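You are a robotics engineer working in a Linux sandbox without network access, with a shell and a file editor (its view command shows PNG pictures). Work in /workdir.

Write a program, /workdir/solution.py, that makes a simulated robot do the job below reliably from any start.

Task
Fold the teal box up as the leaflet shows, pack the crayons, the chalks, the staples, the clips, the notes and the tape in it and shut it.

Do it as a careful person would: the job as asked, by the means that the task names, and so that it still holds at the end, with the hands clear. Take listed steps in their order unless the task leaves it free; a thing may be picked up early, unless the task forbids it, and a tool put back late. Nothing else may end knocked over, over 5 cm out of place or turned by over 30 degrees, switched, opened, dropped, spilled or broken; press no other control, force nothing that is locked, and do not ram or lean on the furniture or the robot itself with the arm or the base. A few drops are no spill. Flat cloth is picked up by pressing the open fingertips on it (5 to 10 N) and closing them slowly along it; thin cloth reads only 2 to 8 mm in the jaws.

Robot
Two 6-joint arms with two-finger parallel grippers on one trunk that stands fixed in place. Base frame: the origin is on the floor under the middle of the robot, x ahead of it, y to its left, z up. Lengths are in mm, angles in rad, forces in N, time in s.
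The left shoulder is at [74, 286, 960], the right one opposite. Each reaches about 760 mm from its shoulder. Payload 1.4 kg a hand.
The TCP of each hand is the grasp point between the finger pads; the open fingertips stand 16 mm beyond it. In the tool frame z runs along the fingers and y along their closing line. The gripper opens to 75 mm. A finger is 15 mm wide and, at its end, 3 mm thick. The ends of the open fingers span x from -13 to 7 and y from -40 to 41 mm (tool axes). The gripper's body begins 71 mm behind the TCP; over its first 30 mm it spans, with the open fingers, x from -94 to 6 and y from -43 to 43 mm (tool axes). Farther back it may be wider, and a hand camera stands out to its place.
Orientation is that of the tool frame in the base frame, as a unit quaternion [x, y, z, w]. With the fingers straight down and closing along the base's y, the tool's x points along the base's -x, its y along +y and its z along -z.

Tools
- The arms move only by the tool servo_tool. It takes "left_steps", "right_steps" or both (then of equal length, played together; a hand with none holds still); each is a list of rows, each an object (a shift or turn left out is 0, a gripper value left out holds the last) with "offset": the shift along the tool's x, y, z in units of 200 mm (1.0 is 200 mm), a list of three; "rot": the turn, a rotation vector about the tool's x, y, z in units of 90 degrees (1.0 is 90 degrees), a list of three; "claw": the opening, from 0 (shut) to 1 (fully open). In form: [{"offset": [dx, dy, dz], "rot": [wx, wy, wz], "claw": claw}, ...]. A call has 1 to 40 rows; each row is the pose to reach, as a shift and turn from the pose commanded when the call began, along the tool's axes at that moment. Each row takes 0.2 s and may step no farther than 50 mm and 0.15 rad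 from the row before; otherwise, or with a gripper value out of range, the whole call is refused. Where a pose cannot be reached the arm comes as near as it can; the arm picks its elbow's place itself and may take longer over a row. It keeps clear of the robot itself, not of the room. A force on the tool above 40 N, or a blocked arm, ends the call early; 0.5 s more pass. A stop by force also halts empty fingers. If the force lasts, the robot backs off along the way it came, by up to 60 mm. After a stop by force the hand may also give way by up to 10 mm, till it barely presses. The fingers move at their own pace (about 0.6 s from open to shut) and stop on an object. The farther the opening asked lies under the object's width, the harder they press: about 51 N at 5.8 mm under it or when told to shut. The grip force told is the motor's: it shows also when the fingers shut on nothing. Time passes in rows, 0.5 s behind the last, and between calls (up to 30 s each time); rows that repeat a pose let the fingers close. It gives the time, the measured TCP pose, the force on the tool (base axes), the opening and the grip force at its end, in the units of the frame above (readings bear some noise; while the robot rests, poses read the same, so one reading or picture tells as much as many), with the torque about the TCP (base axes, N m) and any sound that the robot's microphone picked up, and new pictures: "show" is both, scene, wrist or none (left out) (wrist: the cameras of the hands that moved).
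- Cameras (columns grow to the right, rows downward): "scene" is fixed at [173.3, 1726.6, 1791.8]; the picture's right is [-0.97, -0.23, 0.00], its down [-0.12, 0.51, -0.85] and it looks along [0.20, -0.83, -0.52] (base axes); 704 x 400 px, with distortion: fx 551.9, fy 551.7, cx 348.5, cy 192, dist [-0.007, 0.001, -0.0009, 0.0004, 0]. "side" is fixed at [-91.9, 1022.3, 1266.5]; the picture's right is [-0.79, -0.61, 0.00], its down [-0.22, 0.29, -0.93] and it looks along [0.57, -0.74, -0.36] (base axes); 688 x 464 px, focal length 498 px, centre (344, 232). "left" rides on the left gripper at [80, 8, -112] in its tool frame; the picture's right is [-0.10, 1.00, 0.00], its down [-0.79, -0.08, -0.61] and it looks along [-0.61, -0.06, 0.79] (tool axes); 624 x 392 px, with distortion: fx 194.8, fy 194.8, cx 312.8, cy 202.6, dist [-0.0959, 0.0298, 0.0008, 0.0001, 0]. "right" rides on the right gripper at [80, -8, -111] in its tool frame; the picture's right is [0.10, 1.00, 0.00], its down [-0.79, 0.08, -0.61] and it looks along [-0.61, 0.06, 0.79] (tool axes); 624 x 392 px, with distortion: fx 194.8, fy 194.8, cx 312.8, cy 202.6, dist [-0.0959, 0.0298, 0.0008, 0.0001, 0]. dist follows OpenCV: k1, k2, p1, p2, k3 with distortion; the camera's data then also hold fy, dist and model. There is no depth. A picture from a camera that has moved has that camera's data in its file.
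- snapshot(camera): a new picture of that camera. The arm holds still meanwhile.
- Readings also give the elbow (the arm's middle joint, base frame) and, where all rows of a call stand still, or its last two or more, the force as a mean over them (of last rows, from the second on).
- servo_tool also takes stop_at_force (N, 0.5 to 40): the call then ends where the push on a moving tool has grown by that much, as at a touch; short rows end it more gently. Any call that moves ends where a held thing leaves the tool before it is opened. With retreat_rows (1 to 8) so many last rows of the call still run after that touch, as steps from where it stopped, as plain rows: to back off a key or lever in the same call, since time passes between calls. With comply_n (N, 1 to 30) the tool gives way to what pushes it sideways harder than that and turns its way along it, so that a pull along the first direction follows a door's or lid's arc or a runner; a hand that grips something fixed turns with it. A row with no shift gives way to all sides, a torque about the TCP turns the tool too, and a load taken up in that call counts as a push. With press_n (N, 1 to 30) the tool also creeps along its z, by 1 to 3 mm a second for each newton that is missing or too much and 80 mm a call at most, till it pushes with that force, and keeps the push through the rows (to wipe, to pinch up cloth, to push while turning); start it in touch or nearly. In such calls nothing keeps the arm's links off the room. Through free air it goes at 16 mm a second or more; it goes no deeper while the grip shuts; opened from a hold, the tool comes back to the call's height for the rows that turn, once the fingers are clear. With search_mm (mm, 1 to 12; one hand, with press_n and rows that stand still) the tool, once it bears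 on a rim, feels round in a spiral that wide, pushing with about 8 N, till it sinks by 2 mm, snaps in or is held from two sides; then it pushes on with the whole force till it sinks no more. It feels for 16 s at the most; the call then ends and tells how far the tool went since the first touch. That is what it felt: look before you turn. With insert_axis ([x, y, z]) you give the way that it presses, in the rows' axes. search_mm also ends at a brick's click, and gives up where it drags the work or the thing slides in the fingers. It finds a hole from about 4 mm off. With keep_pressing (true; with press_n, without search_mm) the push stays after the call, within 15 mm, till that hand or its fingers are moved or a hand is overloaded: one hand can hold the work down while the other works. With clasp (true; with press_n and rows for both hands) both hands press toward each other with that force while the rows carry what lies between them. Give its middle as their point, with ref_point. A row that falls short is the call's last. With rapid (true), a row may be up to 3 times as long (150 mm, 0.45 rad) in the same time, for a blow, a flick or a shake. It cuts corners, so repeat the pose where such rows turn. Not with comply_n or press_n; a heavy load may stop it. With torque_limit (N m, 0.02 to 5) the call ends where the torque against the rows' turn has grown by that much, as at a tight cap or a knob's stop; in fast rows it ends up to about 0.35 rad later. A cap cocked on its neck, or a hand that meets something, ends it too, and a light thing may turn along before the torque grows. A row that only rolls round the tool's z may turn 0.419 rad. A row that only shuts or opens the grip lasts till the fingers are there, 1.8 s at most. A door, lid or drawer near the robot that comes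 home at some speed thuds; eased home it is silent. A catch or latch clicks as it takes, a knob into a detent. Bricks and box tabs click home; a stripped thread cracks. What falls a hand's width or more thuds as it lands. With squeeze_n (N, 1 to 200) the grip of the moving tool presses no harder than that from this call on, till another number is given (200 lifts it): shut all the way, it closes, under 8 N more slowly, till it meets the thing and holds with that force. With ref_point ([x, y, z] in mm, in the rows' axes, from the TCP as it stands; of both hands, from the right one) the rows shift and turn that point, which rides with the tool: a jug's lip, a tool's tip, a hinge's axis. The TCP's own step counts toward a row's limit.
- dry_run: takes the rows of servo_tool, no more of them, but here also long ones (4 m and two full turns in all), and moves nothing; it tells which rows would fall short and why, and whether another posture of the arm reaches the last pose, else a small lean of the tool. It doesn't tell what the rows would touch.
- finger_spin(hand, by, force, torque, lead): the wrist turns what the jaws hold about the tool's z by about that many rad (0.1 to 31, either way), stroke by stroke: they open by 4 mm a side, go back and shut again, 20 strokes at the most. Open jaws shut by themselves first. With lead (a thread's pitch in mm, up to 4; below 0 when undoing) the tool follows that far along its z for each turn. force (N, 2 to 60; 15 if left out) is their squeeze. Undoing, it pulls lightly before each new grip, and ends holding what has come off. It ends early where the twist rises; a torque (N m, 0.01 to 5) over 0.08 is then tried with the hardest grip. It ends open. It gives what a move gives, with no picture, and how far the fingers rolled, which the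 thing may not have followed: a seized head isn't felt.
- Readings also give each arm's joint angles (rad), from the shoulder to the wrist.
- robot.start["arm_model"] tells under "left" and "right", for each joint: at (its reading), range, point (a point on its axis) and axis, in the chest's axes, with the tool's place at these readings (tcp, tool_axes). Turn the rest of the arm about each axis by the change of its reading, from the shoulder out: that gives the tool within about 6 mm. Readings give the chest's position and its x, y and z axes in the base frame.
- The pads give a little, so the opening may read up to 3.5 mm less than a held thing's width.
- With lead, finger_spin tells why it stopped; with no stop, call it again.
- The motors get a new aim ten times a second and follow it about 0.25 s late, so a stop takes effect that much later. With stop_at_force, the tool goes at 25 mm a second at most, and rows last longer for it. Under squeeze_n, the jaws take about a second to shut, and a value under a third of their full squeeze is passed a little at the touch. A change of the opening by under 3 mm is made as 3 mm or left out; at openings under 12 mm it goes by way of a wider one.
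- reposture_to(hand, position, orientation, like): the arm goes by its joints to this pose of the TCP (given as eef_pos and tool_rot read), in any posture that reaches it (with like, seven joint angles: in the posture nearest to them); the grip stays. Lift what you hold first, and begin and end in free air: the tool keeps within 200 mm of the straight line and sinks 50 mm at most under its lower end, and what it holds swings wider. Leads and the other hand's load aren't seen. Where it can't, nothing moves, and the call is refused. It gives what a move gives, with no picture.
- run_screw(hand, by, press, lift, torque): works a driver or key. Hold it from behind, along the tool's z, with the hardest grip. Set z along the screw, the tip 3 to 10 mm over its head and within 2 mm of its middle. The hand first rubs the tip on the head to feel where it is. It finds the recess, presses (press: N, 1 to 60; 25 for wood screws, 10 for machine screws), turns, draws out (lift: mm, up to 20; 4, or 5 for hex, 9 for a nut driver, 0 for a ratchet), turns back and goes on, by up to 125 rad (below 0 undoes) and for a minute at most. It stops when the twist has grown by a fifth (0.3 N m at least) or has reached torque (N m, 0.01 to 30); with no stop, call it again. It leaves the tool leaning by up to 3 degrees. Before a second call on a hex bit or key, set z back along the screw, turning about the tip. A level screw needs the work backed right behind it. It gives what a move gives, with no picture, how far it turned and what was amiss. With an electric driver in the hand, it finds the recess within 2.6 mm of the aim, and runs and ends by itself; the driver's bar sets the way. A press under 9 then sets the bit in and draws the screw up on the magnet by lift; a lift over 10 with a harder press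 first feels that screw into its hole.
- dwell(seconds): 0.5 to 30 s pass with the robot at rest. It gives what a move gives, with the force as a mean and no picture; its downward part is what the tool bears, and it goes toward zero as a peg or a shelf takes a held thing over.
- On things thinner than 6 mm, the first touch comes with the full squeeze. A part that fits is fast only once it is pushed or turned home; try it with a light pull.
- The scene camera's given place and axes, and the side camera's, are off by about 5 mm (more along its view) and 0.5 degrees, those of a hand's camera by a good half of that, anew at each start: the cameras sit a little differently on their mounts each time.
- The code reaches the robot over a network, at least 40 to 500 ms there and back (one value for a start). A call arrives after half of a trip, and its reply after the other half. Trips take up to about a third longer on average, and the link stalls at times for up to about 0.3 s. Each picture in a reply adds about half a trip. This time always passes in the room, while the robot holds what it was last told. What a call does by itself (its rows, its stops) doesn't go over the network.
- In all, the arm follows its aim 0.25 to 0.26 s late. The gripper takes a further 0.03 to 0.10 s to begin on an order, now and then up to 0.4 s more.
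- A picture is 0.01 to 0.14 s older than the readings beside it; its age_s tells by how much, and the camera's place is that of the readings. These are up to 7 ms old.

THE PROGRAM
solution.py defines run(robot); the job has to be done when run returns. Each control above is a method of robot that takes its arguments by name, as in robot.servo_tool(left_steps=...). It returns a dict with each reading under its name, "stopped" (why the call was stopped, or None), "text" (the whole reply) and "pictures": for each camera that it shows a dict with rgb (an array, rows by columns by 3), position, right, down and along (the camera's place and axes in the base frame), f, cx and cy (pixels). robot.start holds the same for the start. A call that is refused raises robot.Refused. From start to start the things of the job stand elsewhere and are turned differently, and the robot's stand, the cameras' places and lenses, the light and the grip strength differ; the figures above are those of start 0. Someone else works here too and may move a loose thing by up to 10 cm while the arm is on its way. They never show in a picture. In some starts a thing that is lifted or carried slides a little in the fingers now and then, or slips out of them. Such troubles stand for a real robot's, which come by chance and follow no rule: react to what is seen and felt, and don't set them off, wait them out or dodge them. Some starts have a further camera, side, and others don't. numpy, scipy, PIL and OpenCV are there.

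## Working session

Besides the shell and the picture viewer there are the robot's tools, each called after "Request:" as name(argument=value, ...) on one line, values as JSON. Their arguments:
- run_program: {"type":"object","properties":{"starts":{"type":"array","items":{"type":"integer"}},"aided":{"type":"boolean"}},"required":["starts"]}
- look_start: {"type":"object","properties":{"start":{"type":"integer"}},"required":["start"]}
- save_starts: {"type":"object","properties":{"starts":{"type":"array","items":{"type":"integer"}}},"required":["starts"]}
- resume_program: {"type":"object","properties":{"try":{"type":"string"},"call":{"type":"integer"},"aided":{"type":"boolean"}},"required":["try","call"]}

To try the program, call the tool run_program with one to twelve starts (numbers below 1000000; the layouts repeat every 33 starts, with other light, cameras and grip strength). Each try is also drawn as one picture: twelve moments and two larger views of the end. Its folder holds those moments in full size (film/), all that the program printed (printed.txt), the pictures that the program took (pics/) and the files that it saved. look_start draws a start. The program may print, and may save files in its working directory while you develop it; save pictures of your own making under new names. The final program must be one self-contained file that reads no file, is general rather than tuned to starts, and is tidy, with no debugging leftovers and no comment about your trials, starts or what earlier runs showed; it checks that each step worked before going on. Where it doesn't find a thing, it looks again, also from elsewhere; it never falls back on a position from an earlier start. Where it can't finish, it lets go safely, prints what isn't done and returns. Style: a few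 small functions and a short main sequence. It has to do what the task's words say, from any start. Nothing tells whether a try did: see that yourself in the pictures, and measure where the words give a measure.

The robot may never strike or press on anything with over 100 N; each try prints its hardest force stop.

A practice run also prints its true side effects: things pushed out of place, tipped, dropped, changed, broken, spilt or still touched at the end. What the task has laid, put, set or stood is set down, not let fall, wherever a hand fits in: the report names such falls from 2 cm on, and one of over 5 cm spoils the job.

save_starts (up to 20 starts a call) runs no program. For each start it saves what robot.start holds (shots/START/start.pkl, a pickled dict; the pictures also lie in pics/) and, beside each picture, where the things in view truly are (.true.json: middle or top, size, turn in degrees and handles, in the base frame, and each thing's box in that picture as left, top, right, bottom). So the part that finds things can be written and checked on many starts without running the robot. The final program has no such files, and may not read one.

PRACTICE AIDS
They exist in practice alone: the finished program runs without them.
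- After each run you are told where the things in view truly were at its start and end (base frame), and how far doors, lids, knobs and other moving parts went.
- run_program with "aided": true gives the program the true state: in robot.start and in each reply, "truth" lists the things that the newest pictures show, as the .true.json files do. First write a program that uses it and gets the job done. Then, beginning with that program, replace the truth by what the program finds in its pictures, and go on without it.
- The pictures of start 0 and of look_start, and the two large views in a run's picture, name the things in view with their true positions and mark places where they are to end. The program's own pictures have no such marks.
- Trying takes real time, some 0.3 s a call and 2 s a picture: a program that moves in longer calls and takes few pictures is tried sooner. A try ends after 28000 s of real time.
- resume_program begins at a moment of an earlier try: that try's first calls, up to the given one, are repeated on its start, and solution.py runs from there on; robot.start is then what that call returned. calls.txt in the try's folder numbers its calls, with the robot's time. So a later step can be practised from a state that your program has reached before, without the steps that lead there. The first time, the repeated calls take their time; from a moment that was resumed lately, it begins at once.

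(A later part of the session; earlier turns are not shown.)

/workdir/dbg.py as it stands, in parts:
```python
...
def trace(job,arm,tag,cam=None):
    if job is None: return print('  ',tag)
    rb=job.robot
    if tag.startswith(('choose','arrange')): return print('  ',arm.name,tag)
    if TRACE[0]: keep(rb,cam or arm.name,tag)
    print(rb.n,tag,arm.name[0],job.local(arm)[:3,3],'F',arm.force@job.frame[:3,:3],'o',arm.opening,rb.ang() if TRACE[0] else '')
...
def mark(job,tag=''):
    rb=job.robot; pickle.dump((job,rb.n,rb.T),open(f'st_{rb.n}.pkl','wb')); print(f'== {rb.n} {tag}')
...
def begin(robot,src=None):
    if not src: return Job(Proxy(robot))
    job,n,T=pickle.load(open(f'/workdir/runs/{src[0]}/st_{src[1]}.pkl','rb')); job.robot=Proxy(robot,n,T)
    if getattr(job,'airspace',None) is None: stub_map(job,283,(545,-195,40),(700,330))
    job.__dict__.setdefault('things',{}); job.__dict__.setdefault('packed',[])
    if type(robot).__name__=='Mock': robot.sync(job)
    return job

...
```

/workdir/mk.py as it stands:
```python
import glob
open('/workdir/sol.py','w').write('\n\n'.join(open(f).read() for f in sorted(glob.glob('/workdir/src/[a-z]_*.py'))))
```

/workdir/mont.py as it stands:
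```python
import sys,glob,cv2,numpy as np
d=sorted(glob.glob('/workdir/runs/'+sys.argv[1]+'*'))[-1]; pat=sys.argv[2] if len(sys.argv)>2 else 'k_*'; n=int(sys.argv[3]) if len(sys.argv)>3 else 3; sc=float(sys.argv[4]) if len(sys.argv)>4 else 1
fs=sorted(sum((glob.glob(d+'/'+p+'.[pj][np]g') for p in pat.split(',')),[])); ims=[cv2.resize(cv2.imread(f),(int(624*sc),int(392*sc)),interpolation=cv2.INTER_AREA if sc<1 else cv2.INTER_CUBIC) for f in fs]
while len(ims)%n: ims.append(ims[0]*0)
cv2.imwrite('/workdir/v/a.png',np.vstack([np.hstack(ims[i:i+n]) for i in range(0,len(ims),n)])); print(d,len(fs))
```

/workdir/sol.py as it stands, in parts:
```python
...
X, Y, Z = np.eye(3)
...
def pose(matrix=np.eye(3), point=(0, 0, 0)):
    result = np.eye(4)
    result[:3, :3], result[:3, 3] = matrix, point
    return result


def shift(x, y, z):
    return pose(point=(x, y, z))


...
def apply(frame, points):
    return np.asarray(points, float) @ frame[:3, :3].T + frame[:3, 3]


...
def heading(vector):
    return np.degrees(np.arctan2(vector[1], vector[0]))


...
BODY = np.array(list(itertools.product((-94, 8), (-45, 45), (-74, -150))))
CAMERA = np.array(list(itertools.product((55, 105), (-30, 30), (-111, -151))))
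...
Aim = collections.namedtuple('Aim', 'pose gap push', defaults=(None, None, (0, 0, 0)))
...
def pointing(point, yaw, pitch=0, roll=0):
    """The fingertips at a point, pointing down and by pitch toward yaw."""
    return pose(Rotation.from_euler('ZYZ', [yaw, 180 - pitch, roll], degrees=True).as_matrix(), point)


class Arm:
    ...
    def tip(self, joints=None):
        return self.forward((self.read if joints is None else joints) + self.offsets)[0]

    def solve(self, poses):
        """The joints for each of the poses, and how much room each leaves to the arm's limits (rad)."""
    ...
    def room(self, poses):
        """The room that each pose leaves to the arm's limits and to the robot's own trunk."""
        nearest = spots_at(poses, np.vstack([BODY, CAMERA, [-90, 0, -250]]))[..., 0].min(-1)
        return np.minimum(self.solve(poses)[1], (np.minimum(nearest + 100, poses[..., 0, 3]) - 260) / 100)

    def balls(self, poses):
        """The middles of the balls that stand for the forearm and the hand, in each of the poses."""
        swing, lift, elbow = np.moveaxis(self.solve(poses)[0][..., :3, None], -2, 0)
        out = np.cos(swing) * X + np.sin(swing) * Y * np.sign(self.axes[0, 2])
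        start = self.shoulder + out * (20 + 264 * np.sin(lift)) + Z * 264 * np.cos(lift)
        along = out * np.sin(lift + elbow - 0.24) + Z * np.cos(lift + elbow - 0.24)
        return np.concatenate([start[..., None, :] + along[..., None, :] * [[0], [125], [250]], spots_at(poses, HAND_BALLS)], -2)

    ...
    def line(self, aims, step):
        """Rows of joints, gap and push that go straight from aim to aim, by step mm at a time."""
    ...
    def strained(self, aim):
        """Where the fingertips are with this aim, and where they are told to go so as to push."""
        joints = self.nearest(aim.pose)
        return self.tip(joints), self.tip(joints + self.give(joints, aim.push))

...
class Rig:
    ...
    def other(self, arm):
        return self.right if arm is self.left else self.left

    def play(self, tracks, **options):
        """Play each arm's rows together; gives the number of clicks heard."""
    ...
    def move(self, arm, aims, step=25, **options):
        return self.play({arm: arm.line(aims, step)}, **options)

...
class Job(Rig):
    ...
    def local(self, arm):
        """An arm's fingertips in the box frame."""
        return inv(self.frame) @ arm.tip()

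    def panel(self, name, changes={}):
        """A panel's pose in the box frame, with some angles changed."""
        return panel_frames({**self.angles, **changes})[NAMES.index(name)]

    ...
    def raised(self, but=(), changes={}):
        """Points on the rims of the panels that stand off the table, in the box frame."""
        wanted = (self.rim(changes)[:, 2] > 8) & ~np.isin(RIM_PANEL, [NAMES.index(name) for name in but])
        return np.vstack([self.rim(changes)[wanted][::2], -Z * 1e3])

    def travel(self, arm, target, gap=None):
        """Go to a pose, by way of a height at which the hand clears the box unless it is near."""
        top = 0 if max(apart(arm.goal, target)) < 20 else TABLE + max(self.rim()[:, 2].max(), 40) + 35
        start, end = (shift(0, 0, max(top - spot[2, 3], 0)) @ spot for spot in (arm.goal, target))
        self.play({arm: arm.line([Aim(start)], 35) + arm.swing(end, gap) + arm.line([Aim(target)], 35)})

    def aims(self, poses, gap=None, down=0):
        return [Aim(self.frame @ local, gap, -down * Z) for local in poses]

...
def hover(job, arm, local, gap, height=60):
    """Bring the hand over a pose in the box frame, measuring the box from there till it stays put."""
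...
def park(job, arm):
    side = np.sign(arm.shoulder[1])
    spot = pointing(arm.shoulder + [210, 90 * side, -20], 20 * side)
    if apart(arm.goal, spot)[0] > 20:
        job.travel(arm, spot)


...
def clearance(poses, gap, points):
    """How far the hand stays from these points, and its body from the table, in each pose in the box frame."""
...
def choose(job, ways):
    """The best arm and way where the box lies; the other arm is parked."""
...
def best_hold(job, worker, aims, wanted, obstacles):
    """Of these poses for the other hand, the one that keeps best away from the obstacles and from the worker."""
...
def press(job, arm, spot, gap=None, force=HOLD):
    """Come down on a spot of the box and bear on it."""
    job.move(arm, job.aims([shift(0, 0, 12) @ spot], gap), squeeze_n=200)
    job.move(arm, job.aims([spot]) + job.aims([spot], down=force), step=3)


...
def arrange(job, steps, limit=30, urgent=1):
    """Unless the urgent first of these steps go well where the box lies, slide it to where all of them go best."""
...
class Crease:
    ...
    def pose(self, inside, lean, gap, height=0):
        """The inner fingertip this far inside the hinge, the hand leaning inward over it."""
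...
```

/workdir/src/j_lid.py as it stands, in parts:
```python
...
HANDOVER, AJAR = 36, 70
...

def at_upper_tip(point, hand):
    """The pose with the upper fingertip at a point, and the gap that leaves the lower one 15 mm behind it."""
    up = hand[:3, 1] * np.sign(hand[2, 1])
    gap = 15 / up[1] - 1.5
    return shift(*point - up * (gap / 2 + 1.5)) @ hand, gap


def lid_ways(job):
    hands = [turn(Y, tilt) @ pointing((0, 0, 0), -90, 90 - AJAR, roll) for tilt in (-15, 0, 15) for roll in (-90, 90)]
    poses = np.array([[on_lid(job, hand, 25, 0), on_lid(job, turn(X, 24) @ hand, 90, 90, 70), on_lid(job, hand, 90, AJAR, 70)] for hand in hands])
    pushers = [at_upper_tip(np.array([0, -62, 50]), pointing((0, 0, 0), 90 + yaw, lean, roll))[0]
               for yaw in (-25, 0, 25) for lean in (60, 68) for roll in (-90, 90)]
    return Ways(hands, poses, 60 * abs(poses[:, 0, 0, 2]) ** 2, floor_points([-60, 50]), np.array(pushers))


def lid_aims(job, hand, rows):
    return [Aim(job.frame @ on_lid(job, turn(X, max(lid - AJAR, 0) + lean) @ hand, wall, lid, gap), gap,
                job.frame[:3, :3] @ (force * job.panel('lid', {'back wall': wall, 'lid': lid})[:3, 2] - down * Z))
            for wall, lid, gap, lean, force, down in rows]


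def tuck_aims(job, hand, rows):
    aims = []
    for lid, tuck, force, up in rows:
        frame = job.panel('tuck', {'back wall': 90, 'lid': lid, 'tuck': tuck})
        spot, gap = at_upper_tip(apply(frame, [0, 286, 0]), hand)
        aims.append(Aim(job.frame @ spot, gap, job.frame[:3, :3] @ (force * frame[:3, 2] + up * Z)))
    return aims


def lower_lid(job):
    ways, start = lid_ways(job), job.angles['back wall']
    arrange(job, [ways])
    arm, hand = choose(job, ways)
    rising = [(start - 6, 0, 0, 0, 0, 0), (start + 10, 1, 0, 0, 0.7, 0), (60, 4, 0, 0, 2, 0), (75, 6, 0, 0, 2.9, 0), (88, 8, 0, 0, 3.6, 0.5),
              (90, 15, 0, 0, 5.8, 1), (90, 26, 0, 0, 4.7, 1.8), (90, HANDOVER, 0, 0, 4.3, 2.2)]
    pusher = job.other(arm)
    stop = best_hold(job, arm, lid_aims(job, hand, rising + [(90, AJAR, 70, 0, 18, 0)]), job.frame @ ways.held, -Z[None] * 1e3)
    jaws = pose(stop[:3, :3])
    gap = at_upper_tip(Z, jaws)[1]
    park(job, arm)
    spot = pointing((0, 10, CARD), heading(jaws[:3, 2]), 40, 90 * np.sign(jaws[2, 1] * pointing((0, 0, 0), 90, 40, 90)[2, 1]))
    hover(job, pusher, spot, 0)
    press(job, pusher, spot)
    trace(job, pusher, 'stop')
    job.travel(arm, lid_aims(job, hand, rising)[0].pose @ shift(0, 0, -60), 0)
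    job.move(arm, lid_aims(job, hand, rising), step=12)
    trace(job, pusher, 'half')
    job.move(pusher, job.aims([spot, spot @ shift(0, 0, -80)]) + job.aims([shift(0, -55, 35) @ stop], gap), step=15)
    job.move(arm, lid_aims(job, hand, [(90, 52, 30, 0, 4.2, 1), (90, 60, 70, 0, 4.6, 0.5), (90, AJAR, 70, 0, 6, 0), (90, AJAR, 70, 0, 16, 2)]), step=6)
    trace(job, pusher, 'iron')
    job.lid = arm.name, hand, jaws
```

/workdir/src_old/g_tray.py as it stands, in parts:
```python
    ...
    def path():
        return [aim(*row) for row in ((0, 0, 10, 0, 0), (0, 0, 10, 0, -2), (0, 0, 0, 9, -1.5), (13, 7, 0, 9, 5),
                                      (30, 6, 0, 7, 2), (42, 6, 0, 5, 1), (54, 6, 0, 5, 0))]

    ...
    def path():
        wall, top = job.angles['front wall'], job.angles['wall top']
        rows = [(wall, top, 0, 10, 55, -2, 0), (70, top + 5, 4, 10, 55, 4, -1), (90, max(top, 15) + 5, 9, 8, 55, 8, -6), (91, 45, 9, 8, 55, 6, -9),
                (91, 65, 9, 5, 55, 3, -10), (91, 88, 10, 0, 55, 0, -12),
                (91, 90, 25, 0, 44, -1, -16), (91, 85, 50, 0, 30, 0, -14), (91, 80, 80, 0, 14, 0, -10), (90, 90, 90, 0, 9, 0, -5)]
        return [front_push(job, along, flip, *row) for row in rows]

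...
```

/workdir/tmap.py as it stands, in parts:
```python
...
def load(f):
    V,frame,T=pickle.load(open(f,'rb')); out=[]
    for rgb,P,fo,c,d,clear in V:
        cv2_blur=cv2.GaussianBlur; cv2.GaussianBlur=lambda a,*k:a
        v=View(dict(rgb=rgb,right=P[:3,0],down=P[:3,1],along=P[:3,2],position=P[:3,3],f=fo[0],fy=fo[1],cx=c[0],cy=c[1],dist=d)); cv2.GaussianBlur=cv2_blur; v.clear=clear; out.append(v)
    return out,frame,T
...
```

View /workdir/v/a.png

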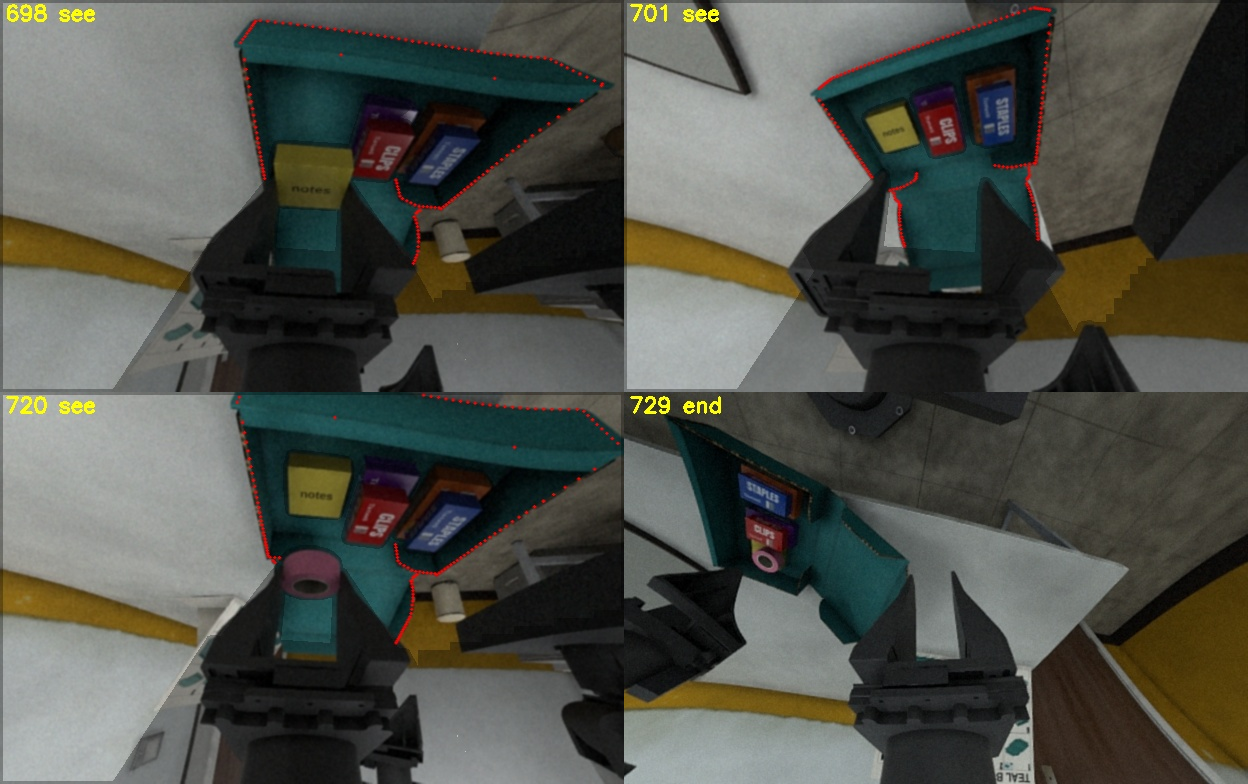

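```bash
cd /workdir && python3 - <<'E'
import re
s=open('src/j_lid.py').read()
s=s.replace("""job.frame[:3, :3] @ (force * job.panel('lid', {'back wall': wall, 'lid': lid})[:3, 2] - down * Z))
            for wall, lid, gap, lean, force, down in rows]""","""job.frame[:3, :3] @ [0, -forward, -down])
            for wall, lid, gap, lean, forward, down in rows]""")
s=s.replace("[0, 286, 0]","[0, 284, 0]")
i=s.index("def lower_lid")
s=s[:i]+'''def lower_lid(job):
    ways, start = lid_ways(job), job.angles['back wall']
    arrange(job, [ways])
    arm, hand = choose(job, ways)
    rising = [(start - 6, 0, 0, 0, 0, 0), (start + 10, 1, 0, 0, 0.5, -0.5), (60, 4, 0, 0, 1.8, -0.9), (75, 6, 0, 0, 2.9, -0.5), (88, 8, 0, 0, 3.6, 0.9),
              (90, 15, 0, 0, 5.6, 2.5), (90, 26, 0, 0, 4.2, 3.9), (90, 42, 0, 0, 3, 5)]
    pusher = job.other(arm)
    stop = best_hold(job, arm, lid_aims(job, hand, rising + [(90, AJAR, 70, 0, 6, 17)]), job.frame @ ways.held, -Z[None] * 1e3)
    jaws = pose(stop[:3, :3])
    gap = at_upper_tip(Z, jaws)[1]
    park(job, arm)
    spot = pointing((0, -10, 41.5), heading(jaws[:3, 2]), 58, 90 * np.sign(jaws[2, 1] * pointing((0, 0, 0), 90, 40, 90)[2, 1]))
    hover(job, pusher, spot, 0)
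    press(job, pusher, spot)
    trace(job, pusher, 'stop')
    job.travel(arm, lid_aims(job, hand, rising)[0].pose @ shift(0, 0, -60), 0)
    job.move(arm, lid_aims(job, hand, rising), step=12)
    trace(job, pusher, 'half')
    trace(job, arm, f'half {(arm.tip() - arm.goal)[:3, 3] @ job.frame[:3, :3]}')
    job.move(pusher, job.aims([spot, shift(0, 0, 8) @ spot, shift(0, 0, 8) @ spot @ shift(0, 0, -90)]) + job.aims([shift(0, -60, 45) @ stop], gap), step=15)
    job.move(arm, lid_aims(job, hand, [(90, 52, 30, 0, 2.6, 4.3), (90, 60, 70, 0, 2.3, 4.5), (90, AJAR, 70, 0, 2, 5.6), (90, AJAR, 70, 0, 5, 18)]), step=6)
    trace(job, pusher, 'iron')
    trace(job, arm, f'iron {(arm.tip() - arm.goal)[:3, 3] @ job.frame[:3, :3]} {job.local(arm)[:3, 2].round(3) * 57}')
    job.lid = arm.name, hand, jaws
'''
open('src/j_lid.py','w').write(s)
E
cat > solution.py <<'E'
import sys; sys.path.insert(0,'/workdir')
from dbg import *
def run(robot):
    job=begin(robot,('075_start15',728)); rb=job.robot
    lower_lid(job); mark(job)
    W=getattr(job,job.lid[0]); H=job.other(W); hand,jaws=job.lid[1:]
    job.move(H,tuck_aims(job,jaws,[(70,15,0,0)]),step=15)
    trace(job,H,'ready')
    for t,f,up in ((40,0,0),(58,4.5,2),(76,9.5,2.5),(92,13,2),(108,16,1.5)):
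        fw=f*np.sin(np.radians(t-20))
        job.play({H:H.line(tuck_aims(job,jaws,[(70,t,f,up)]),3),W:W.line(lid_aims(job,hand,[(90,70,70,0,max(5,fw+2),19)]),3)})
        trace(job,H,f't{t} {(H.tip()-H.goal)[:3,3]@job.frame[:3,:3]} W {(W.tip()-W.goal)[:3,3]@job.frame[:3,:3]}')
    mark(job)
E
python3 mk.py && python3 mock.py 15 2>&1 | tail -22
```

```text
   left choose 15
   right choose hold [ -3.68 -69.88  35.05] [ 0.37  0.79 -0.5 ] hands 81 walls 12 room 0.20
733 stop r [ -7.22 -61.27 -32.28] F [0. 0. 0.] o 2.5 
735 half r [ -7.22 -61.27 -32.28] F [0. 0. 0.] o 2.5 
735 half [ 10.32 -17.94  -9.4 ] l [ 10.32   0.98 102.42] F [0. 0. 0.] o 2.5 
737 iron r [   4.02 -127.61   83.32] F [0. 0. 0.] o 31.6098192039153 
737 iron [ -0.44 -11.66 -36.69] [ -1.48 -18.81 -53.81] l [-0.44 15.68 28.18] F [0. 0. 0.] o 70.0 
738 ready r [  4.91 -88.25  85.8 ] F [0. 0. 0.] o 31.6098192039153 
739 t40 [8.58 2.22 3.21] W [ -1.25 -10.52 -38.89] r [  4.92 -87.37  73.97] F [0. 0. 0.] o 31.6098192039153 
740 t58 [3.73 7.57 3.25] W [ -1.25 -10.52 -38.89] r [  0.07 -78.33  66.39] F [0. 0. 0.] o 31.6098192039153 
741 t76 [-7.31 26.48 15.88] W [ -2.87 -29.57 -34.41] r [-10.97 -53.56  72.92] F [0. 0. 0.] o 31.6098192039153 
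742 t92 [-15.46  47.36  40.68] W [ -5.16 -49.26 -28.22] r [-19.11 -26.12  94.04] F [0. 0. 0.] o 31.6098192039153 
743 t108 [-18.32  65.75  78.19] W [ -7.47 -64.73 -22.45] r [-21.98  -0.4  129.84] F [0. 0. 0.] o 31.6098192039153 
rows 178
```

Request:
resume_program(try="075_start15", call=728, aided=true)

```text
start 15: the program ran to its end; ended at 1594 s after 28 calls; force stops 0; side effects: pack lid is still touched; pack clips is still touched; pack left dust is still touched; pack notes was dropped, not set down; notes was let fall 13 cm into its place; picture: runs/076_start15/film.png
truly, at the start (base frame, mm): teal box middle [409.0, 184.0, 741.0], turned -99.0 degrees; crayons middle [448.0, -168.0, 761.0], turned 40.0 degrees; teal box inside top [410.0, 183.0, 743.0], turned -99.0 degrees; chalks middle [532.0, -97.0, 761.0], turned 40.0 degrees; staples middle [504.0, -235.0, 760.0], turned 40.0 degrees; clips middle [589.0, -165.0, 761.0], turned 40.0 degrees; notes middle [561.0, -303.0, 761.0], turned 40.0 degrees; tape middle [645.0, -232.0, 761.0], turned 40.0 degrees; teal box right front ear middle [290.0, 73.0, 741.0], turned to -0.0 degrees (shut 90.0, open 0.0); teal box right side middle [387.0, 56.0, 741.0], turned to 0.0 degrees (shut 90.0, open 0.0); teal box front wall middle [313.0, 200.0, 741.0], turned to -0.0 degrees (shut 90.0, open 0.0); teal box wall top middle [288.0, 204.0, 741.0], turned to -0.0 degrees (shut 90.0, open 0.0); teal box inner wall middle [263.0, 208.0, 741.0], turned to -0.0 degrees (shut 90.0, open 0.0); teal box right back ear middle [482.0, 41.0, 741.0], turned to 0.0 degrees (shut 90.0, open 0.0); teal box back wall middle [504.0, 168.0, 741.0], turned to -0.0 degrees (shut 90.0, open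 0.0); teal box left front ear middle [332.0, 327.0, 741.0], turned to -0.0 degrees (shut 90.0, open 0.0)
truly, at the end (base frame, mm): teal box middle [315.0, 37.0, 741.0], turned -37.0 degrees; crayons middle [267.0, 77.0, 752.0], turned 54.0 degrees; teal box inside top [316.0, 38.0, 743.0], turned -37.0 degrees; chalks middle [318.0, 40.0, 752.0], turned 55.0 degrees; staples middle [268.0, 79.0, 769.0], turned 54.0 degrees; clips middle [320.0, 39.0, 770.0], turned 54.0 degrees; notes middle [362.0, 2.0, 752.0], turned 144.0 degrees; tape middle [368.0, 10.0, 770.0], turned 60.0 degrees; teal box lid middle [331.0, 58.0, 837.0], turned to 42.5 degrees (shut 90.0, open 0.0); teal box back wall middle [360.0, 96.0, 764.0], turned to 90.6 degrees (shut 90.0, open 0.0); teal box left back ear middle [293.0, 142.0, 764.0], turned to 90.9 degrees (shut 90.0, open 0.0); teal box left lid wing middle [238.0, 111.0, 828.0], turned to 77.5 degrees (shut 90.0, open 0.0); teal box wall top middle [272.0, -20.0, 787.0], turned to 86.1 degrees (shut 90.0, open 0.0); teal box inner wall middle [275.0, -17.0, 765.0], turned to 92.9 degrees (shut 90.0, open 0.0); teal box left side middle [230.0, 102.0, 764.0], turned to 88.9 degrees (shut 90.0, open 0.0); teal box front wall middle [270.0, -22.0, 764.0], turned to 89.4 degrees (shut 90.0, open 0.0)
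truly, parts that move: teal box right front ear turns from 90 (shut) to 0 (open) degrees: -0 at the start, -0 to -0 on the way, -0 at the end; teal box right side turns from 90 (shut) to 0 (open) degrees: 0 at the start, 0 to 91.5 on the way, 91.2 at the end; teal box front wall turns from 90 (shut) to 0 (open) degrees: -0 at the start, -0 to 89.4 on the way, 89.4 at the end; teal box wall top turns from 90 (shut) to 0 (open) degrees: -0 at the start, -0 to 86.2 on the way, 86.1 at the end; teal box inner wall turns from 90 (shut) to 0 (open) degrees: -0 at the start, -0 to 92.9 on the way, 92.9 at the end; teal box right back ear turns from 90 (shut) to 0 (open) degrees: 0 at the start, 0 to 94.9 on the way, 94.9 at the end; teal box back wall turns from 90 (shut) to 0 (open) degrees: -0 at the start, -0 to 90.8 on the way, 90.6 at the end; teal box left front ear turns from 90 (shut) to 0 (open) degrees: -0 at the start, -0 to 89.6 on the way, 89.6 at the end
   left choose 15
   right choose hold [ -3.7 -69.9  35.1] [ 0.4  0.8 -0.5] hands 81 walls 12 room 0.20
732 seer ok 0.87/0.04 d[-0.4 -1.6  1.3] fw:90 wt:90 iw:90 bw:32 tuck:42 rs:90 rfe:90 rbe:92 rw:94 ls:90 lfe:90 lbe:91 lw:88 | wt:86 iw:93 fw:89 lfe:90 ls:90 rs:91 lbe:88 bw:32 box 369,113,741 -16 t0
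736 stop r [ -2.1 -12.6  35.6] F [-0.8 -1.3 11.6] o 0.0 wt:86 iw:93 fw:89 lfe:90 ls:90 rs:91 bw:32 lbe:88 box 369,113,741 -16 t0
739 half r [ -1.6 -12.2  36.4] F [-0.6 -5.5 12. ] o 0.0 lid:34 wt:86 iw:93 fw:89 lf:41 lfe:90 bw:90 ls:90 box 369,113,741 -16 t0
740 half [0.5 6.6 6.5] l [  0.5  25.5 118.3] F [ 3.4  7.9 11.9] o 0.0 lid:34 wt:86 iw:93 fw:89 lf:41 bw:90 ls:90 llw:85 box 369,113,741 -16 t0
743 iron r [  -4.8 -131.8   76.6] F [0.2 0.5 1.2] o 31.9 wt:86 bw:91 lid:43 fw:89 iw:93 lf:41 lbe:95 rbe:95 box 345,58,741 -20 t0
744 iron [ -6.8 -11.2   0.4] [ -1.4 -22.7 -52.3] l [-6.8 16.2 65.3] F [-0.3  5.  17. ] o 70.1 wt:86 bw:91 lid:43 fw:89 iw:93 lf:41 lbe:95 rbe:95 box 345,58,741 -20 t0
== 744 
746 ready r [ -4.7 -95.9  74.7] F [ 0.1 -3.  -0. ] o 31.9 wt:86 bw:91 lid:43 iw:93 fw:89 lf:32 lbe:95 rbe:95 box 345,57,741 -20 t0
748 t40 [ 0.3 -1.2 -0.6] W [ -6.7 -11.7   0.4] r [ -3.4 -90.8  70.2] F [ 0.5 -1.1  1.9] o 31.9 wt:86 bw:91 iw:93 lid:43 fw:89 lf:33 lbe:95 rbe:95 box 345,57,741 -20 t0
750 t58 [-4.7  4.6 -1.8] W [ -6.7 -11.8   0.5] r [ -8.4 -81.3  61.4] F [-0.4 -1.6  0.4] o 31.9 wt:86 bw:91 iw:93 lid:43 fw:89 lf:33 lbe:95 rbe:95 box 344,57,741 -20 t0
752 t76 [-16.5  18.3   4.2] W [-11.7 -27.6  -2.1] r [-20.2 -61.8  61.2] F [-0.8 -4.2  2.7] o 31.9 lid:42 bw:91 wt:86 iw:93 fw:89 lbe:95 lf:33 llw:78 box 330,44,741 -27 t0
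754 t92 [-25.   24.1   6.5] W [-14.9 -39.5  -2.8] r [-28.7 -49.3  59.8] F [-0.5 -8.4  1.5] o 31.6 lid:42 bw:91 lbe:94 wt:86 llw:78 iw:93 ls:89 fw:89 box 317,37,741 -36 t0
756 t108 [-25.8  20.1   6.6] W [-15.5 -41.7  -2.4] r [-29.5 -46.   58.2] F [ -1.  -12.8   0.6] o 31.3 lid:42 bw:91 lbe:91 llw:78 wt:86 iw:93 ls:89 fw:89 box 315,37,741 -37 t0
== 756
```

```bash
cd /workdir && python3 mont.py 076_start15 'k_739*,k_740*,k_743*,k_744*' 2 1
```

```text
/workdir/runs/076_start15 4
```

View /workdir/v/a.png

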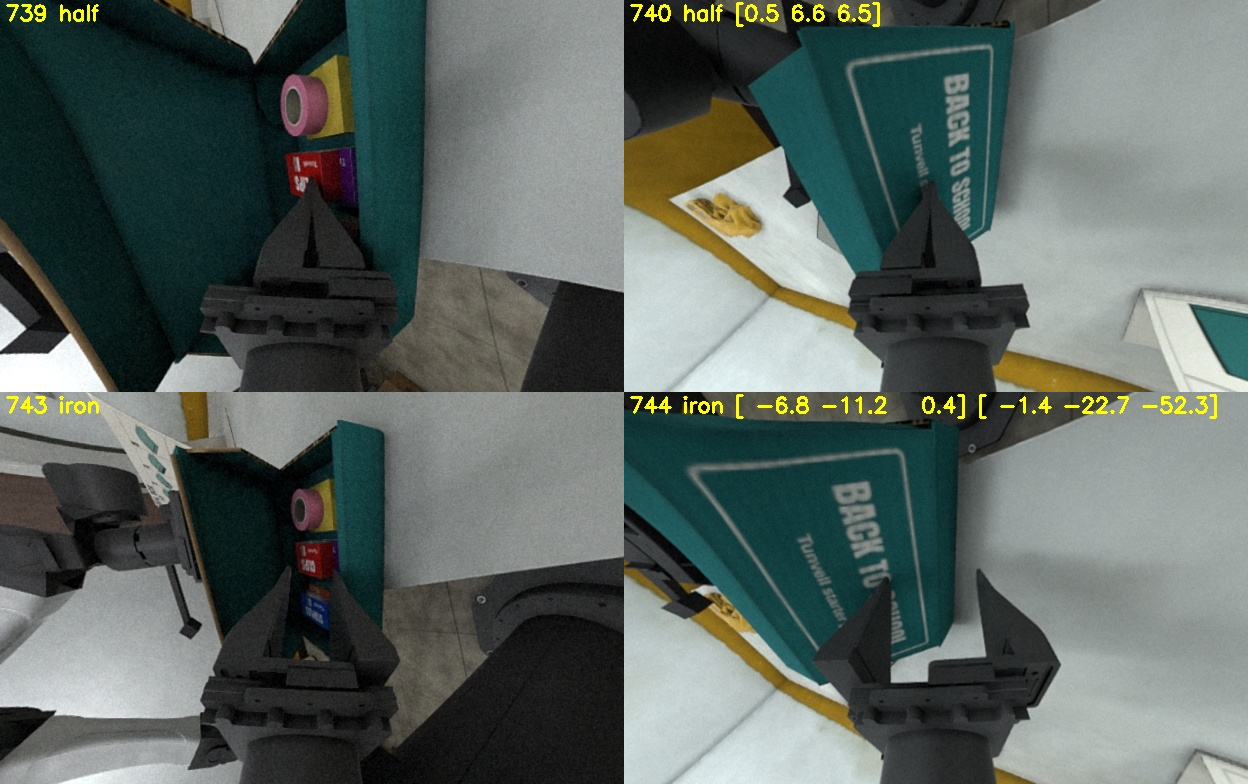

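```bash
cd /workdir && python3 - <<'E'
s=open('src/j_lid.py').read()
a=s.index("    spot = pointing((0, -10, 41.5)"); b=s.index("    hover(job, pusher, spot, 0)")
s=s[:a]+'''    spots = np.array([pointing((0, -10, 41), yaw, lean, roll) for yaw in range(50, 131, 10) for lean in (48, 58)
                      for roll in (-105, -90, -75, 75, 90, 105)])
    spot = best_hold(job, arm, lid_aims(job, hand, rising), job.frame @ spots, job.raised(changes={'back wall': 90, 'lid': 50}))
'''+s[b:]
s=s.replace("(90, 42, 0, 0, 3, 5)]","(90, 45, 0, 0, 3, 5)]")
open('src/j_lid.py','w').write(s)
E
python3 mk.py && python3 mock.py 15 2>&1 | head -5; cat > /tmp/t.py <<'E'
import sys; sys.path.insert(0,'/workdir')
from dbg import *
job,n,T=pickle.load(open('/workdir/runs/075_start15/st_728.pkl','rb'))
for lid in (42,50):
  ob=job.raised(changes={'back wall':90,'lid':lid})
  for lean in (48,58):
    print(lid,lean)
    for roll in (-105,-90,-75,75,90,105):
        P=np.array([pointing((0,-10,41),yaw,lean,roll) for yaw in range(50,131,10)])
        print(roll,clearance(P,0,ob).round(),job.right.room(job.frame@P).round(1))
E
python3 /tmp/t.py
```

```text
   left choose 15
   right choose hold [ -3.68 -69.88  35.05] [ 0.37  0.79 -0.5 ] hands 77 walls 12 room 0.20
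   right choose hold [  0.02 -10.03  41.04] [-0.    0.85 -0.53] hands 17 walls 3 room 0.20
733 stop r [-12.38 -60.01 -31.11] F [0. 0. 0.] o 2.5 
735 half r [-12.38 -60.01 -31.11] F [0. 0. 0.] o 2.5 
42 48
-105 [-29. -18.  -9.   3.   2.  -7. -12. -13. -14.] [-0.2 -0.1  0.1  0.1 -0.1 -0.3 -0.5 -0.7 -1. ]
-90 [-28. -16.  -9.  -1.   8.   6.   5.   1.  -4.] [-0.1  0.   0.2  0.4  0.2  0.  -0.2 -0.5 -0.7]
-75 [-28. -22. -24. -16. -11.  -5.   2.  -0.  -6.] [ 0.1  0.1  0.3  0.5  0.5  0.3  0.1 -0.2 -0.4]
75 [ -5.  -1.   2.  -4. -10. -18. -22. -21. -28.] [0.2 0.2 0.3 0.5 0.6 0.8 0.9 0.8 0.7]
90 [ -7.   2.   3.   6.   8.  -1.  -9. -18. -31.] [0.3 0.3 0.3 0.4 0.6 0.8 0.8 0.8 0.7]
105 [-14. -13. -12.  -6.   2.   6.  -7. -18. -30.] [0.  0.2 0.4 0.5 0.6 0.8 0.8 0.8 0.7]
42 58
-105 [-18. -13.  -9.   1.   1.  -1.  -1.  -2.  -3.] [-0.4 -0.2 -0.   0.1 -0.  -0.2 -0.4 -0.7 -1. ]
-90 [-28. -15.  -4.   2.  11.   8.   7.   4.  -3.] [-0.3 -0.2  0.   0.2  0.2  0.1 -0.1 -0.4 -0.7]
-75 [-27. -12.  -6.  -2.   3.   9.  11.   7.   2.] [-0.2 -0.1  0.1  0.3  0.5  0.3  0.1 -0.1 -0.4]
75 [  2.   6.  10.   9.   4.  -3.  -6. -15. -29.] [0.1 0.2 0.3 0.4 0.6 0.8 0.7 0.6 0.5]
90 [ -3.   4.   7.   8.  11.   3.  -8. -18. -28.] [0.2 0.2 0.3 0.4 0.6 0.8 0.7 0.6 0.5]
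105 [ -3.  -2.  -1.  -1.  -0.   1.  -9. -13. -16.] [0.1 0.2 0.3 0.4 0.6 0.8 0.7 0.6 0.5]
50 48
-105 [-32. -25. -18. -14. -12. -10. -10. -10. -14.] [-0.2 -0.1  0.1  0.1 -0.1 -0.3 -0.5 -0.7 -1. ]
-90 [-31. -28. -28. -24. -15. -15. -16. -18. -20.] [-0.1  0.   0.2  0.4  0.2  0.  -0.2 -0.5 -0.7]
-75 [-34. -30. -32. -34. -31. -25. -20. -21. -24.] [ 0.1  0.1  0.3  0.5  0.5  0.3  0.1 -0.2 -0.4]
75 [-23. -21. -20. -25. -30. -36. -33. -30. -34.] [0.2 0.2 0.3 0.5 0.6 0.8 0.9 0.8 0.7]
90 [-18. -16. -15. -14. -15. -23. -28. -27. -32.] [0.3 0.3 0.3 0.4 0.6 0.8 0.8 0.8 0.7]
105 [-15. -13. -12. -12. -12. -14. -18. -25. -32.] [0.  0.2 0.4 0.5 0.6 0.8 0.8 0.8 0.7]
50 58
-105 [-27. -17.  -9.   1.   1.  -1.  -9.  -7.  -7.] [-0.4 -0.2 -0.   0.1 -0.  -0.2 -0.4 -0.7 -1. ]
-90 [-32. -18. -10.  -4.   3.   2.   0.  -2.  -5.] [-0.3 -0.2  0.   0.2  0.2  0.1 -0.1 -0.4 -0.7]
-75 [-32. -26. -25. -19. -16. -11.  -6.  -4.  -9.] [-0.2 -0.1  0.1  0.3  0.5  0.3  0.1 -0.1 -0.4]
75 [ -9.  -4.  -6. -10. -15. -21. -27. -26. -32.] [0.1 0.2 0.3 0.4 0.6 0.8 0.7 0.6 0.5]
90 [ -6.  -3.  -0.   1.   3.  -5. -11. -20. -32.] [0.2 0.2 0.3 0.4 0.6 0.8 0.7 0.6 0.5]
105 [ -8.  -7.  -8.  -1.  -0.   1.  -9. -18. -28.] [0.1 0.2 0.3 0.4 0.6 0.8 0.7 0.6 0.5]
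```

```bash
cd /workdir && python3 - <<'E'
s=open('src/j_lid.py').read()
s=s.replace('''def at_upper_tip(point, hand):
    """The pose with the upper fingertip at a point, and the gap that leaves the lower one 15 mm behind it."""
    up = hand[:3, 1] * np.sign(hand[2, 1])
    gap = 15 / up[1] - 1.5
    return shift(*point - up * (gap / 2 + 1.5)) @ hand, gap''','''def at_upper_tip(point, hand, behind=14):
    """The pose with the upper fingertip at a point, and the gap that leaves the lower one so far behind it."""
    up = hand[:3, 1] * np.sign(hand[2, 1])
    gap = behind / up[1]
    return shift(*point - up * gap / 2) @ hand, gap''')
i=s.index("def lower_lid")
s=s[:i]+'''def lower_lid(job):
    ways, start = lid_ways(job), job.angles['back wall']
    arrange(job, [ways])
    arm, hand = choose(job, ways)
    rising = [(start - 6, 0, 0, 0, 0, 0), (start + 10, 1, 0, 0, 0.5, -0.5), (60, 4, 0, 0, 2, -0.3), (75, 6, 0, 0, 3, 0.8), (88, 8, 0, 0, 3.8, 2.2),
              (90, 15, 0, 0, 5.8, 4), (90, 26, 0, 0, 4.2, 5), (90, 40, 0, 0, 3, 5.5), (90, 52, 0, 0, 2.3, 5.5)]
    pusher = job.other(arm)
    stop = best_hold(job, arm, lid_aims(job, hand, rising + [(90, AJAR, 70, 0, 6, 17)]), job.frame @ ways.held, job.raised(
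        ['front wall', 'wall top', 'inner wall'], {'back wall': 90, 'lid': 55}))
    jaws = pose(stop[:3, :3])
    park(job, arm)
    spot, gap = at_upper_tip(np.array([0, -71, 48]), jaws, 8)
    hover(job, pusher, spot, gap)
    press(job, pusher, spot)
    job.move(pusher, [Aim(None, None, job.frame[:3, :3] @ [0, 6, -15])], step=3)
    trace(job, pusher, f'stop {(pusher.tip() - pusher.goal)[:3, 3] @ job.frame[:3, :3]}')
    job.travel(arm, lid_aims(job, hand, rising)[0].pose @ shift(0, 0, -60), 0)
    job.move(arm, lid_aims(job, hand, rising[:6]), step=12)
    trace(job, pusher, f'15 {(pusher.tip() - pusher.goal)[:3, 3] @ job.frame[:3, :3]}')
    job.move(arm, lid_aims(job, hand, rising[6:]), step=12)
    trace(job, pusher, 'half')
    trace(job, arm, f'half {(arm.tip() - arm.goal)[:3, 3] @ job.frame[:3, :3]}')
    job.move(pusher, job.aims([spot, shift(0, -8, 8) @ spot]) + job.aims([shift(0, -60, 45) @ stop], at_upper_tip(Z, jaws)[1]), step=15)
    job.move(arm, lid_aims(job, hand, [(90, 58, 35, 0, 2.2, 5), (90, 63, 70, 0, 2, 5), (90, AJAR, 70, 0, 2, 5.6), (90, AJAR, 70, 0, 5, 18)]), step=6)
    trace(job, pusher, 'iron')
    trace(job, arm, f'iron {(arm.tip() - arm.goal)[:3, 3] @ job.frame[:3, :3]} {job.local(arm)[:3, 2].round(3) * 57}')
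    job.lid = arm.name, hand, jaws
'''
s=s.replace("for yaw in (-25, 0, 25) for lean in (60, 68)","for yaw in (-20, -10, 0, 10, 20) for lean in (60, 68)")
open('src/j_lid.py','w').write(s)
E
python3 mk.py && python3 mock.py 15 2>&1 | head -5
```

```text
   left choose 15
   right choose hold [ -2.6  -69.01  37.18] [ 0.3   0.81 -0.5 ] hands 69 walls 12 room 0.20
734 stop [-25.28 -52.18 -76.76] r [ -26.74 -127.18  -36.13] F [0. 0. 0.] o 17.03088743313835 
736 15 [-25.28 -52.18 -76.76] r [ -26.74 -127.18  -36.13] F [0. 0. 0.] o 17.03088743313835 
737 half r [ -26.74 -127.18  -36.13] F [0. 0. 0.] o 17.03088743313835 
```

Request:
resume_program(try="075_start15", call=728, aided=true)

```text
start 15: the program crashed; ended at 1558 s after 7 calls; force stops 0; side effects: pack front is still touched; pack roll is still touched; pack notes was dropped, not set down; notes was let fall 13 cm into its place; picture: runs/077_start15/film.png
truly, at the start (base frame, mm): teal box middle [409.0, 184.0, 741.0], turned -99.0 degrees; crayons middle [448.0, -168.0, 761.0], turned 40.0 degrees; teal box inside top [410.0, 183.0, 743.0], turned -99.0 degrees; chalks middle [532.0, -97.0, 761.0], turned 40.0 degrees; staples middle [504.0, -235.0, 760.0], turned 40.0 degrees; clips middle [589.0, -165.0, 761.0], turned 40.0 degrees; notes middle [561.0, -303.0, 761.0], turned 40.0 degrees; tape middle [645.0, -232.0, 761.0], turned 40.0 degrees; teal box right front ear middle [290.0, 73.0, 741.0], turned to -0.0 degrees (shut 90.0, open 0.0); teal box right side middle [387.0, 56.0, 741.0], turned to 0.0 degrees (shut 90.0, open 0.0); teal box front wall middle [313.0, 200.0, 741.0], turned to -0.0 degrees (shut 90.0, open 0.0); teal box wall top middle [288.0,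 204.0, 741.0], turned to -0.0 degrees (shut 90.0, open 0.0); teal box inner wall middle [263.0, 208.0, 741.0], turned to -0.0 degrees (shut 90.0, open 0.0); teal box right back ear middle [482.0, 41.0, 741.0], turned to 0.0 degrees (shut 90.0, open 0.0); teal box back wall middle [504.0, 168.0, 741.0], turned to -0.0 degrees (shut 90.0, open 0.0); teal box left front ear middle [332.0, 327.0, 741.0], turned to -0.0 degrees (shut 90.0, open 0.0)
truly, at the end (base frame, mm): teal box middle [370.0, 115.0, 741.0], turned -16.0 degrees; crayons middle [310.0, 133.0, 752.0], turned 75.0 degrees; teal box inside top [370.0, 117.0, 743.0], turned -16.0 degrees; chalks middle [370.0, 118.0, 752.0], turned 76.0 degrees; staples middle [310.0, 135.0, 769.0], turned 75.0 degrees; clips middle [374.0, 120.0, 770.0], turned 74.0 degrees; notes middle [424.0, 96.0, 752.0], turned 165.0 degrees; tape middle [427.0, 106.0, 770.0], turned 81.0 degrees; teal box wall top middle [351.0, 47.0, 787.0], turned to 86.2 degrees (shut 90.0, open 0.0); teal box front wall middle [350.0, 44.0, 764.0], turned to 89.9 degrees (shut 90.0, open 0.0); teal box inner wall middle [352.0, 51.0, 765.0], turned to 92.9 degrees (shut 90.0, open 0.0); teal box left side middle [267.0, 144.0, 764.0], turned to 89.6 degrees (shut 90.0, open 0.0); teal box right side middle [472.0, 86.0, 764.0], turned to 91.2 degrees (shut 90.0, open 0.0); teal box left lid wing middle [315.0, 302.0, 817.0], turned to 86.9 degrees (shut 90.0, open 0.0); teal box left back ear middle [311.0, 206.0, 764.0], turned to 88.2 degrees (shut 90.0, open 0.0); teal box right back ear middle [467.0, 162.0, 763.0], turned to 88.4 degrees (shut 90.0, open 0.0)
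truly, parts that move: teal box right front ear turns from 90 (shut) to 0 (open) degrees: -0 at the start, -0 to -0 on the way, -0 at the end; teal box right side turns from 90 (shut) to 0 (open) degrees: 0 at the start, 0 to 91.2 on the way, 91.2 at the end; teal box front wall turns from 90 (shut) to 0 (open) degrees: -0 at the start, -0 to 89.9 on the way, 89.9 at the end; teal box wall top turns from 90 (shut) to 0 (open) degrees: -0 at the start, -0 to 86.2 on the way, 86.2 at the end; teal box inner wall turns from 90 (shut) to 0 (open) degrees: -0 at the start, -0 to 92.9 on the way, 92.9 at the end; teal box right back ear turns from 90 (shut) to 0 (open) degrees: 0 at the start, 0 to 88.4 on the way, 88.4 at the end; teal box back wall turns from 90 (shut) to 0 (open) degrees: -0 at the start, -0 to 31.9 on the way, 31.9 at the end; teal box left front ear turns from 90 (shut) to 0 (open) degrees: -0 at the start, -0 to -0 on the way, -0 at the end
   left choose 15
   right choose hold [ -2.6 -69.   37.2] [ 0.3  0.8 -0.5] hands 69 walls 12 room 0.20
732 seer ok 0.85/0.03 d[-0.3 -0.1 -0.9] fw:90 wt:90 iw:90 bw:32 tuck:42 rs:90 rfe:90 rbe:92 rw:95 ls:90 lfe:90 lbe:91 lw:89 | wt:86 fw:89 iw:93 ls:90 rs:91 llw:87 lf:42 lbe:88 box 369,113,741 -16 t0
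  ! 735 ["right hand out of reach, approached as far as the arm can: row 9 (row 9: the arm would meet the robot's body; short by 13.0 mm and 0.052 rad)"]
Traceback (most recent call last):
  File "solution.py", line 5, in run
    lower_lid(job); mark(job)
    ~~~~~~~~~^^^^^
  File "/workdir/sol.py", line 1484, in lower_lid
    press(job, pusher, spot)
    ~~~~~^^^^^^^^^^^^^^^^^^^
  File "/workdir/sol.py", line 1006, in press
    job.move(arm, job.aims([spot]) + job.aims([spot], down=force), step=3)
    ~~~~~~~~^^^^^^^^^^^^^^^^^^^^^^^^^^^^^^^^^^^^^^^^^^^^^^^^^^^^^^^^^^^^^^
  File "/workdir/sol.py", line 678, in move
    return self.play({arm: arm.line(aims, step)}, **options)
           ~~~~~~~~~^^^^^^^^^^^^^^^^^^^^^^^^^^^^^^^^^^^^^^^^
  File "/workdir/sol.py", line 668, in play
    raise Stopped
sol.Stopped
```

```bash
cd /workdir && cat > /tmp/t.py <<'E'
import sys; sys.path.insert(0,'/workdir')
from dbg import *
job,n,T=pickle.load(open('/workdir/runs/075_start15/st_728.pkl','rb'))
for yaw in (70,80,90):
  for roll in (90,-90):
    jaws=pointing((0,0,0),yaw,60,roll)
    spot,gap=at_upper_tip(np.array([0,-71,48]),jaws,8)
    a,b=job.right.strained(Aim(job.frame@spot,0,-14*Z))
    print(yaw,roll,job.right.room(np.array([a,b])).round(2),job.right.solve(np.array([a,b]))[1].round(2))
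    print(job.right.balls(b).round().T); print(apply(b,BODY).min(0),apply(b,CAMERA).min(0))
E
python3 /tmp/t.py; grep -h "meet the robot" runs/*/printed.txt | cut -c1-200 | sort | uniq | head -20
```

```text
70 90 [ 0.1 -0.2] [0.4 0.5]
[[ 220.  225.  231.  259.  256.  297.  177.  288.  286.  286.]
 [-168. -163. -159. -127.  -71. -100.  -27.  -59.  -30.   -9.]
 [1146. 1021.  896.  839.  785.  784.  798.  750.  723.  702.]]
[ 208.2 -166.1  723.3] [135.7 -70.8 764. ]
70 -90 [-0.2 -0.3] [0.4 0.5]
[[ 173.  175.  177.  194.  247.  206.  315.  246.  273.  292.]
 [-128. -125. -122.  -82.  -64.  -35. -124.  -29.  -20.  -13.]
 [1147. 1022.  898.  841.  786.  788.  794.  752.  724.  703.]]
[ 145.1 -121.   725.1] [ 272.9 -168.6  759.9]
80 90 [ 0.2 -0.1] [0.5 0.6]
[[ 231.  244.  256.  285.  271.  316.  188.  300.  293.  289.]
 [-180. -171. -162. -134.  -77.  -99.  -44.  -59.  -30.   -8.]
 [1144. 1020.  896.  836.  785.  781.  803.  749.  724.  704.]]
[ 229.3 -165.5  718.8] [148.9 -88.2 767.7]
80 -90 [ 0.1 -0. ] [0.3 0.4]
[[ 188.  190.  191.  213.  259.  215.  335.  252.  275.  292.]
 [-141. -139. -138. -100.  -73.  -50. -123.  -37.  -23.  -12.]
 [1149. 1024.  899.  842.  786.  791.  787.  753.  725.  703.]]
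[ 158.6 -131.9  723.6] [ 296.2 -167.1  751. ]
90 90 [0.4 0.1] [0.7 0.7]
[[ 239.  263.  286.  315.  293.  341.  206.  319.  307.  300.]
 [-189. -174. -159. -133.  -76.  -91.  -58.  -52.  -23.   -1.]
 [1142. 1020.  898.  837.  789.  785.  809.  755.  731.  713.]]
[ 258.  -155.8  720.9] [170.5 -99.7 772.4]
90 -90 [0.2 0.1] [0.2 0.2]
[[ 203.  207.  211.  235.  273.  226.  355.  258.  278.  291.]
 [-157. -153. -149. -116.  -81.  -64. -120.  -44.  -27.  -12.]
 [1151. 1026.  901.  842.  784.  793.  779.  755.  725.  703.]]
[ 175.3 -139.9  721.6] [ 319.1 -161.8  741.4]
  ! 130 ["left hand out of reach, approached as far as the arm can: row 9 (row 9: the arm would meet the robot's body; short by 9.0 mm and 0.017 rad)"]
  ! 140 ["left hand out of reach, approached as far as the arm can: row 12 (row 12: the arm would meet the robot's body; short by 4.0 mm and 0.017 rad)"]
  ! 141 ["left hand out of reach, approached as far as the arm can: row 3 (row 3: the arm would meet the robot's body; short by 6.0 mm and 0.017 rad)"]
  ! 142 ["left hand out of reach, approached as far as the arm can: row 5 (row 5: the arm would meet the robot's body; short by 5.0 mm and 0.035 rad)", 'stopped in row 6 (left hand): the force on the 
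  ! 152 ["left hand out of reach, approached as far as the arm can: row 11 (row 11: the arm would meet the robot's body; short by 4.0 mm and 0.017 rad)"]
  ! 153 ["left hand out of reach, approached as far as the arm can: row 4 (row 4: the arm would meet the robot's body; short by 9.0 mm and 0.035 rad)", 'stopped in row 4 (left hand): the force on the 
  ! 735 ["right hand out of reach, approached as far as the arm can: row 9 (row 9: the arm would meet the robot's body; short by 13.0 mm and 0.052 rad)"]
{'stopped': None, 'text': "left hand would fall short: row 3 (row 3: the arm would meet the robot's body; short by 493.0 mm and 0.0 rad; no clear posture reaches the last pose from here)", 'left hand 
```

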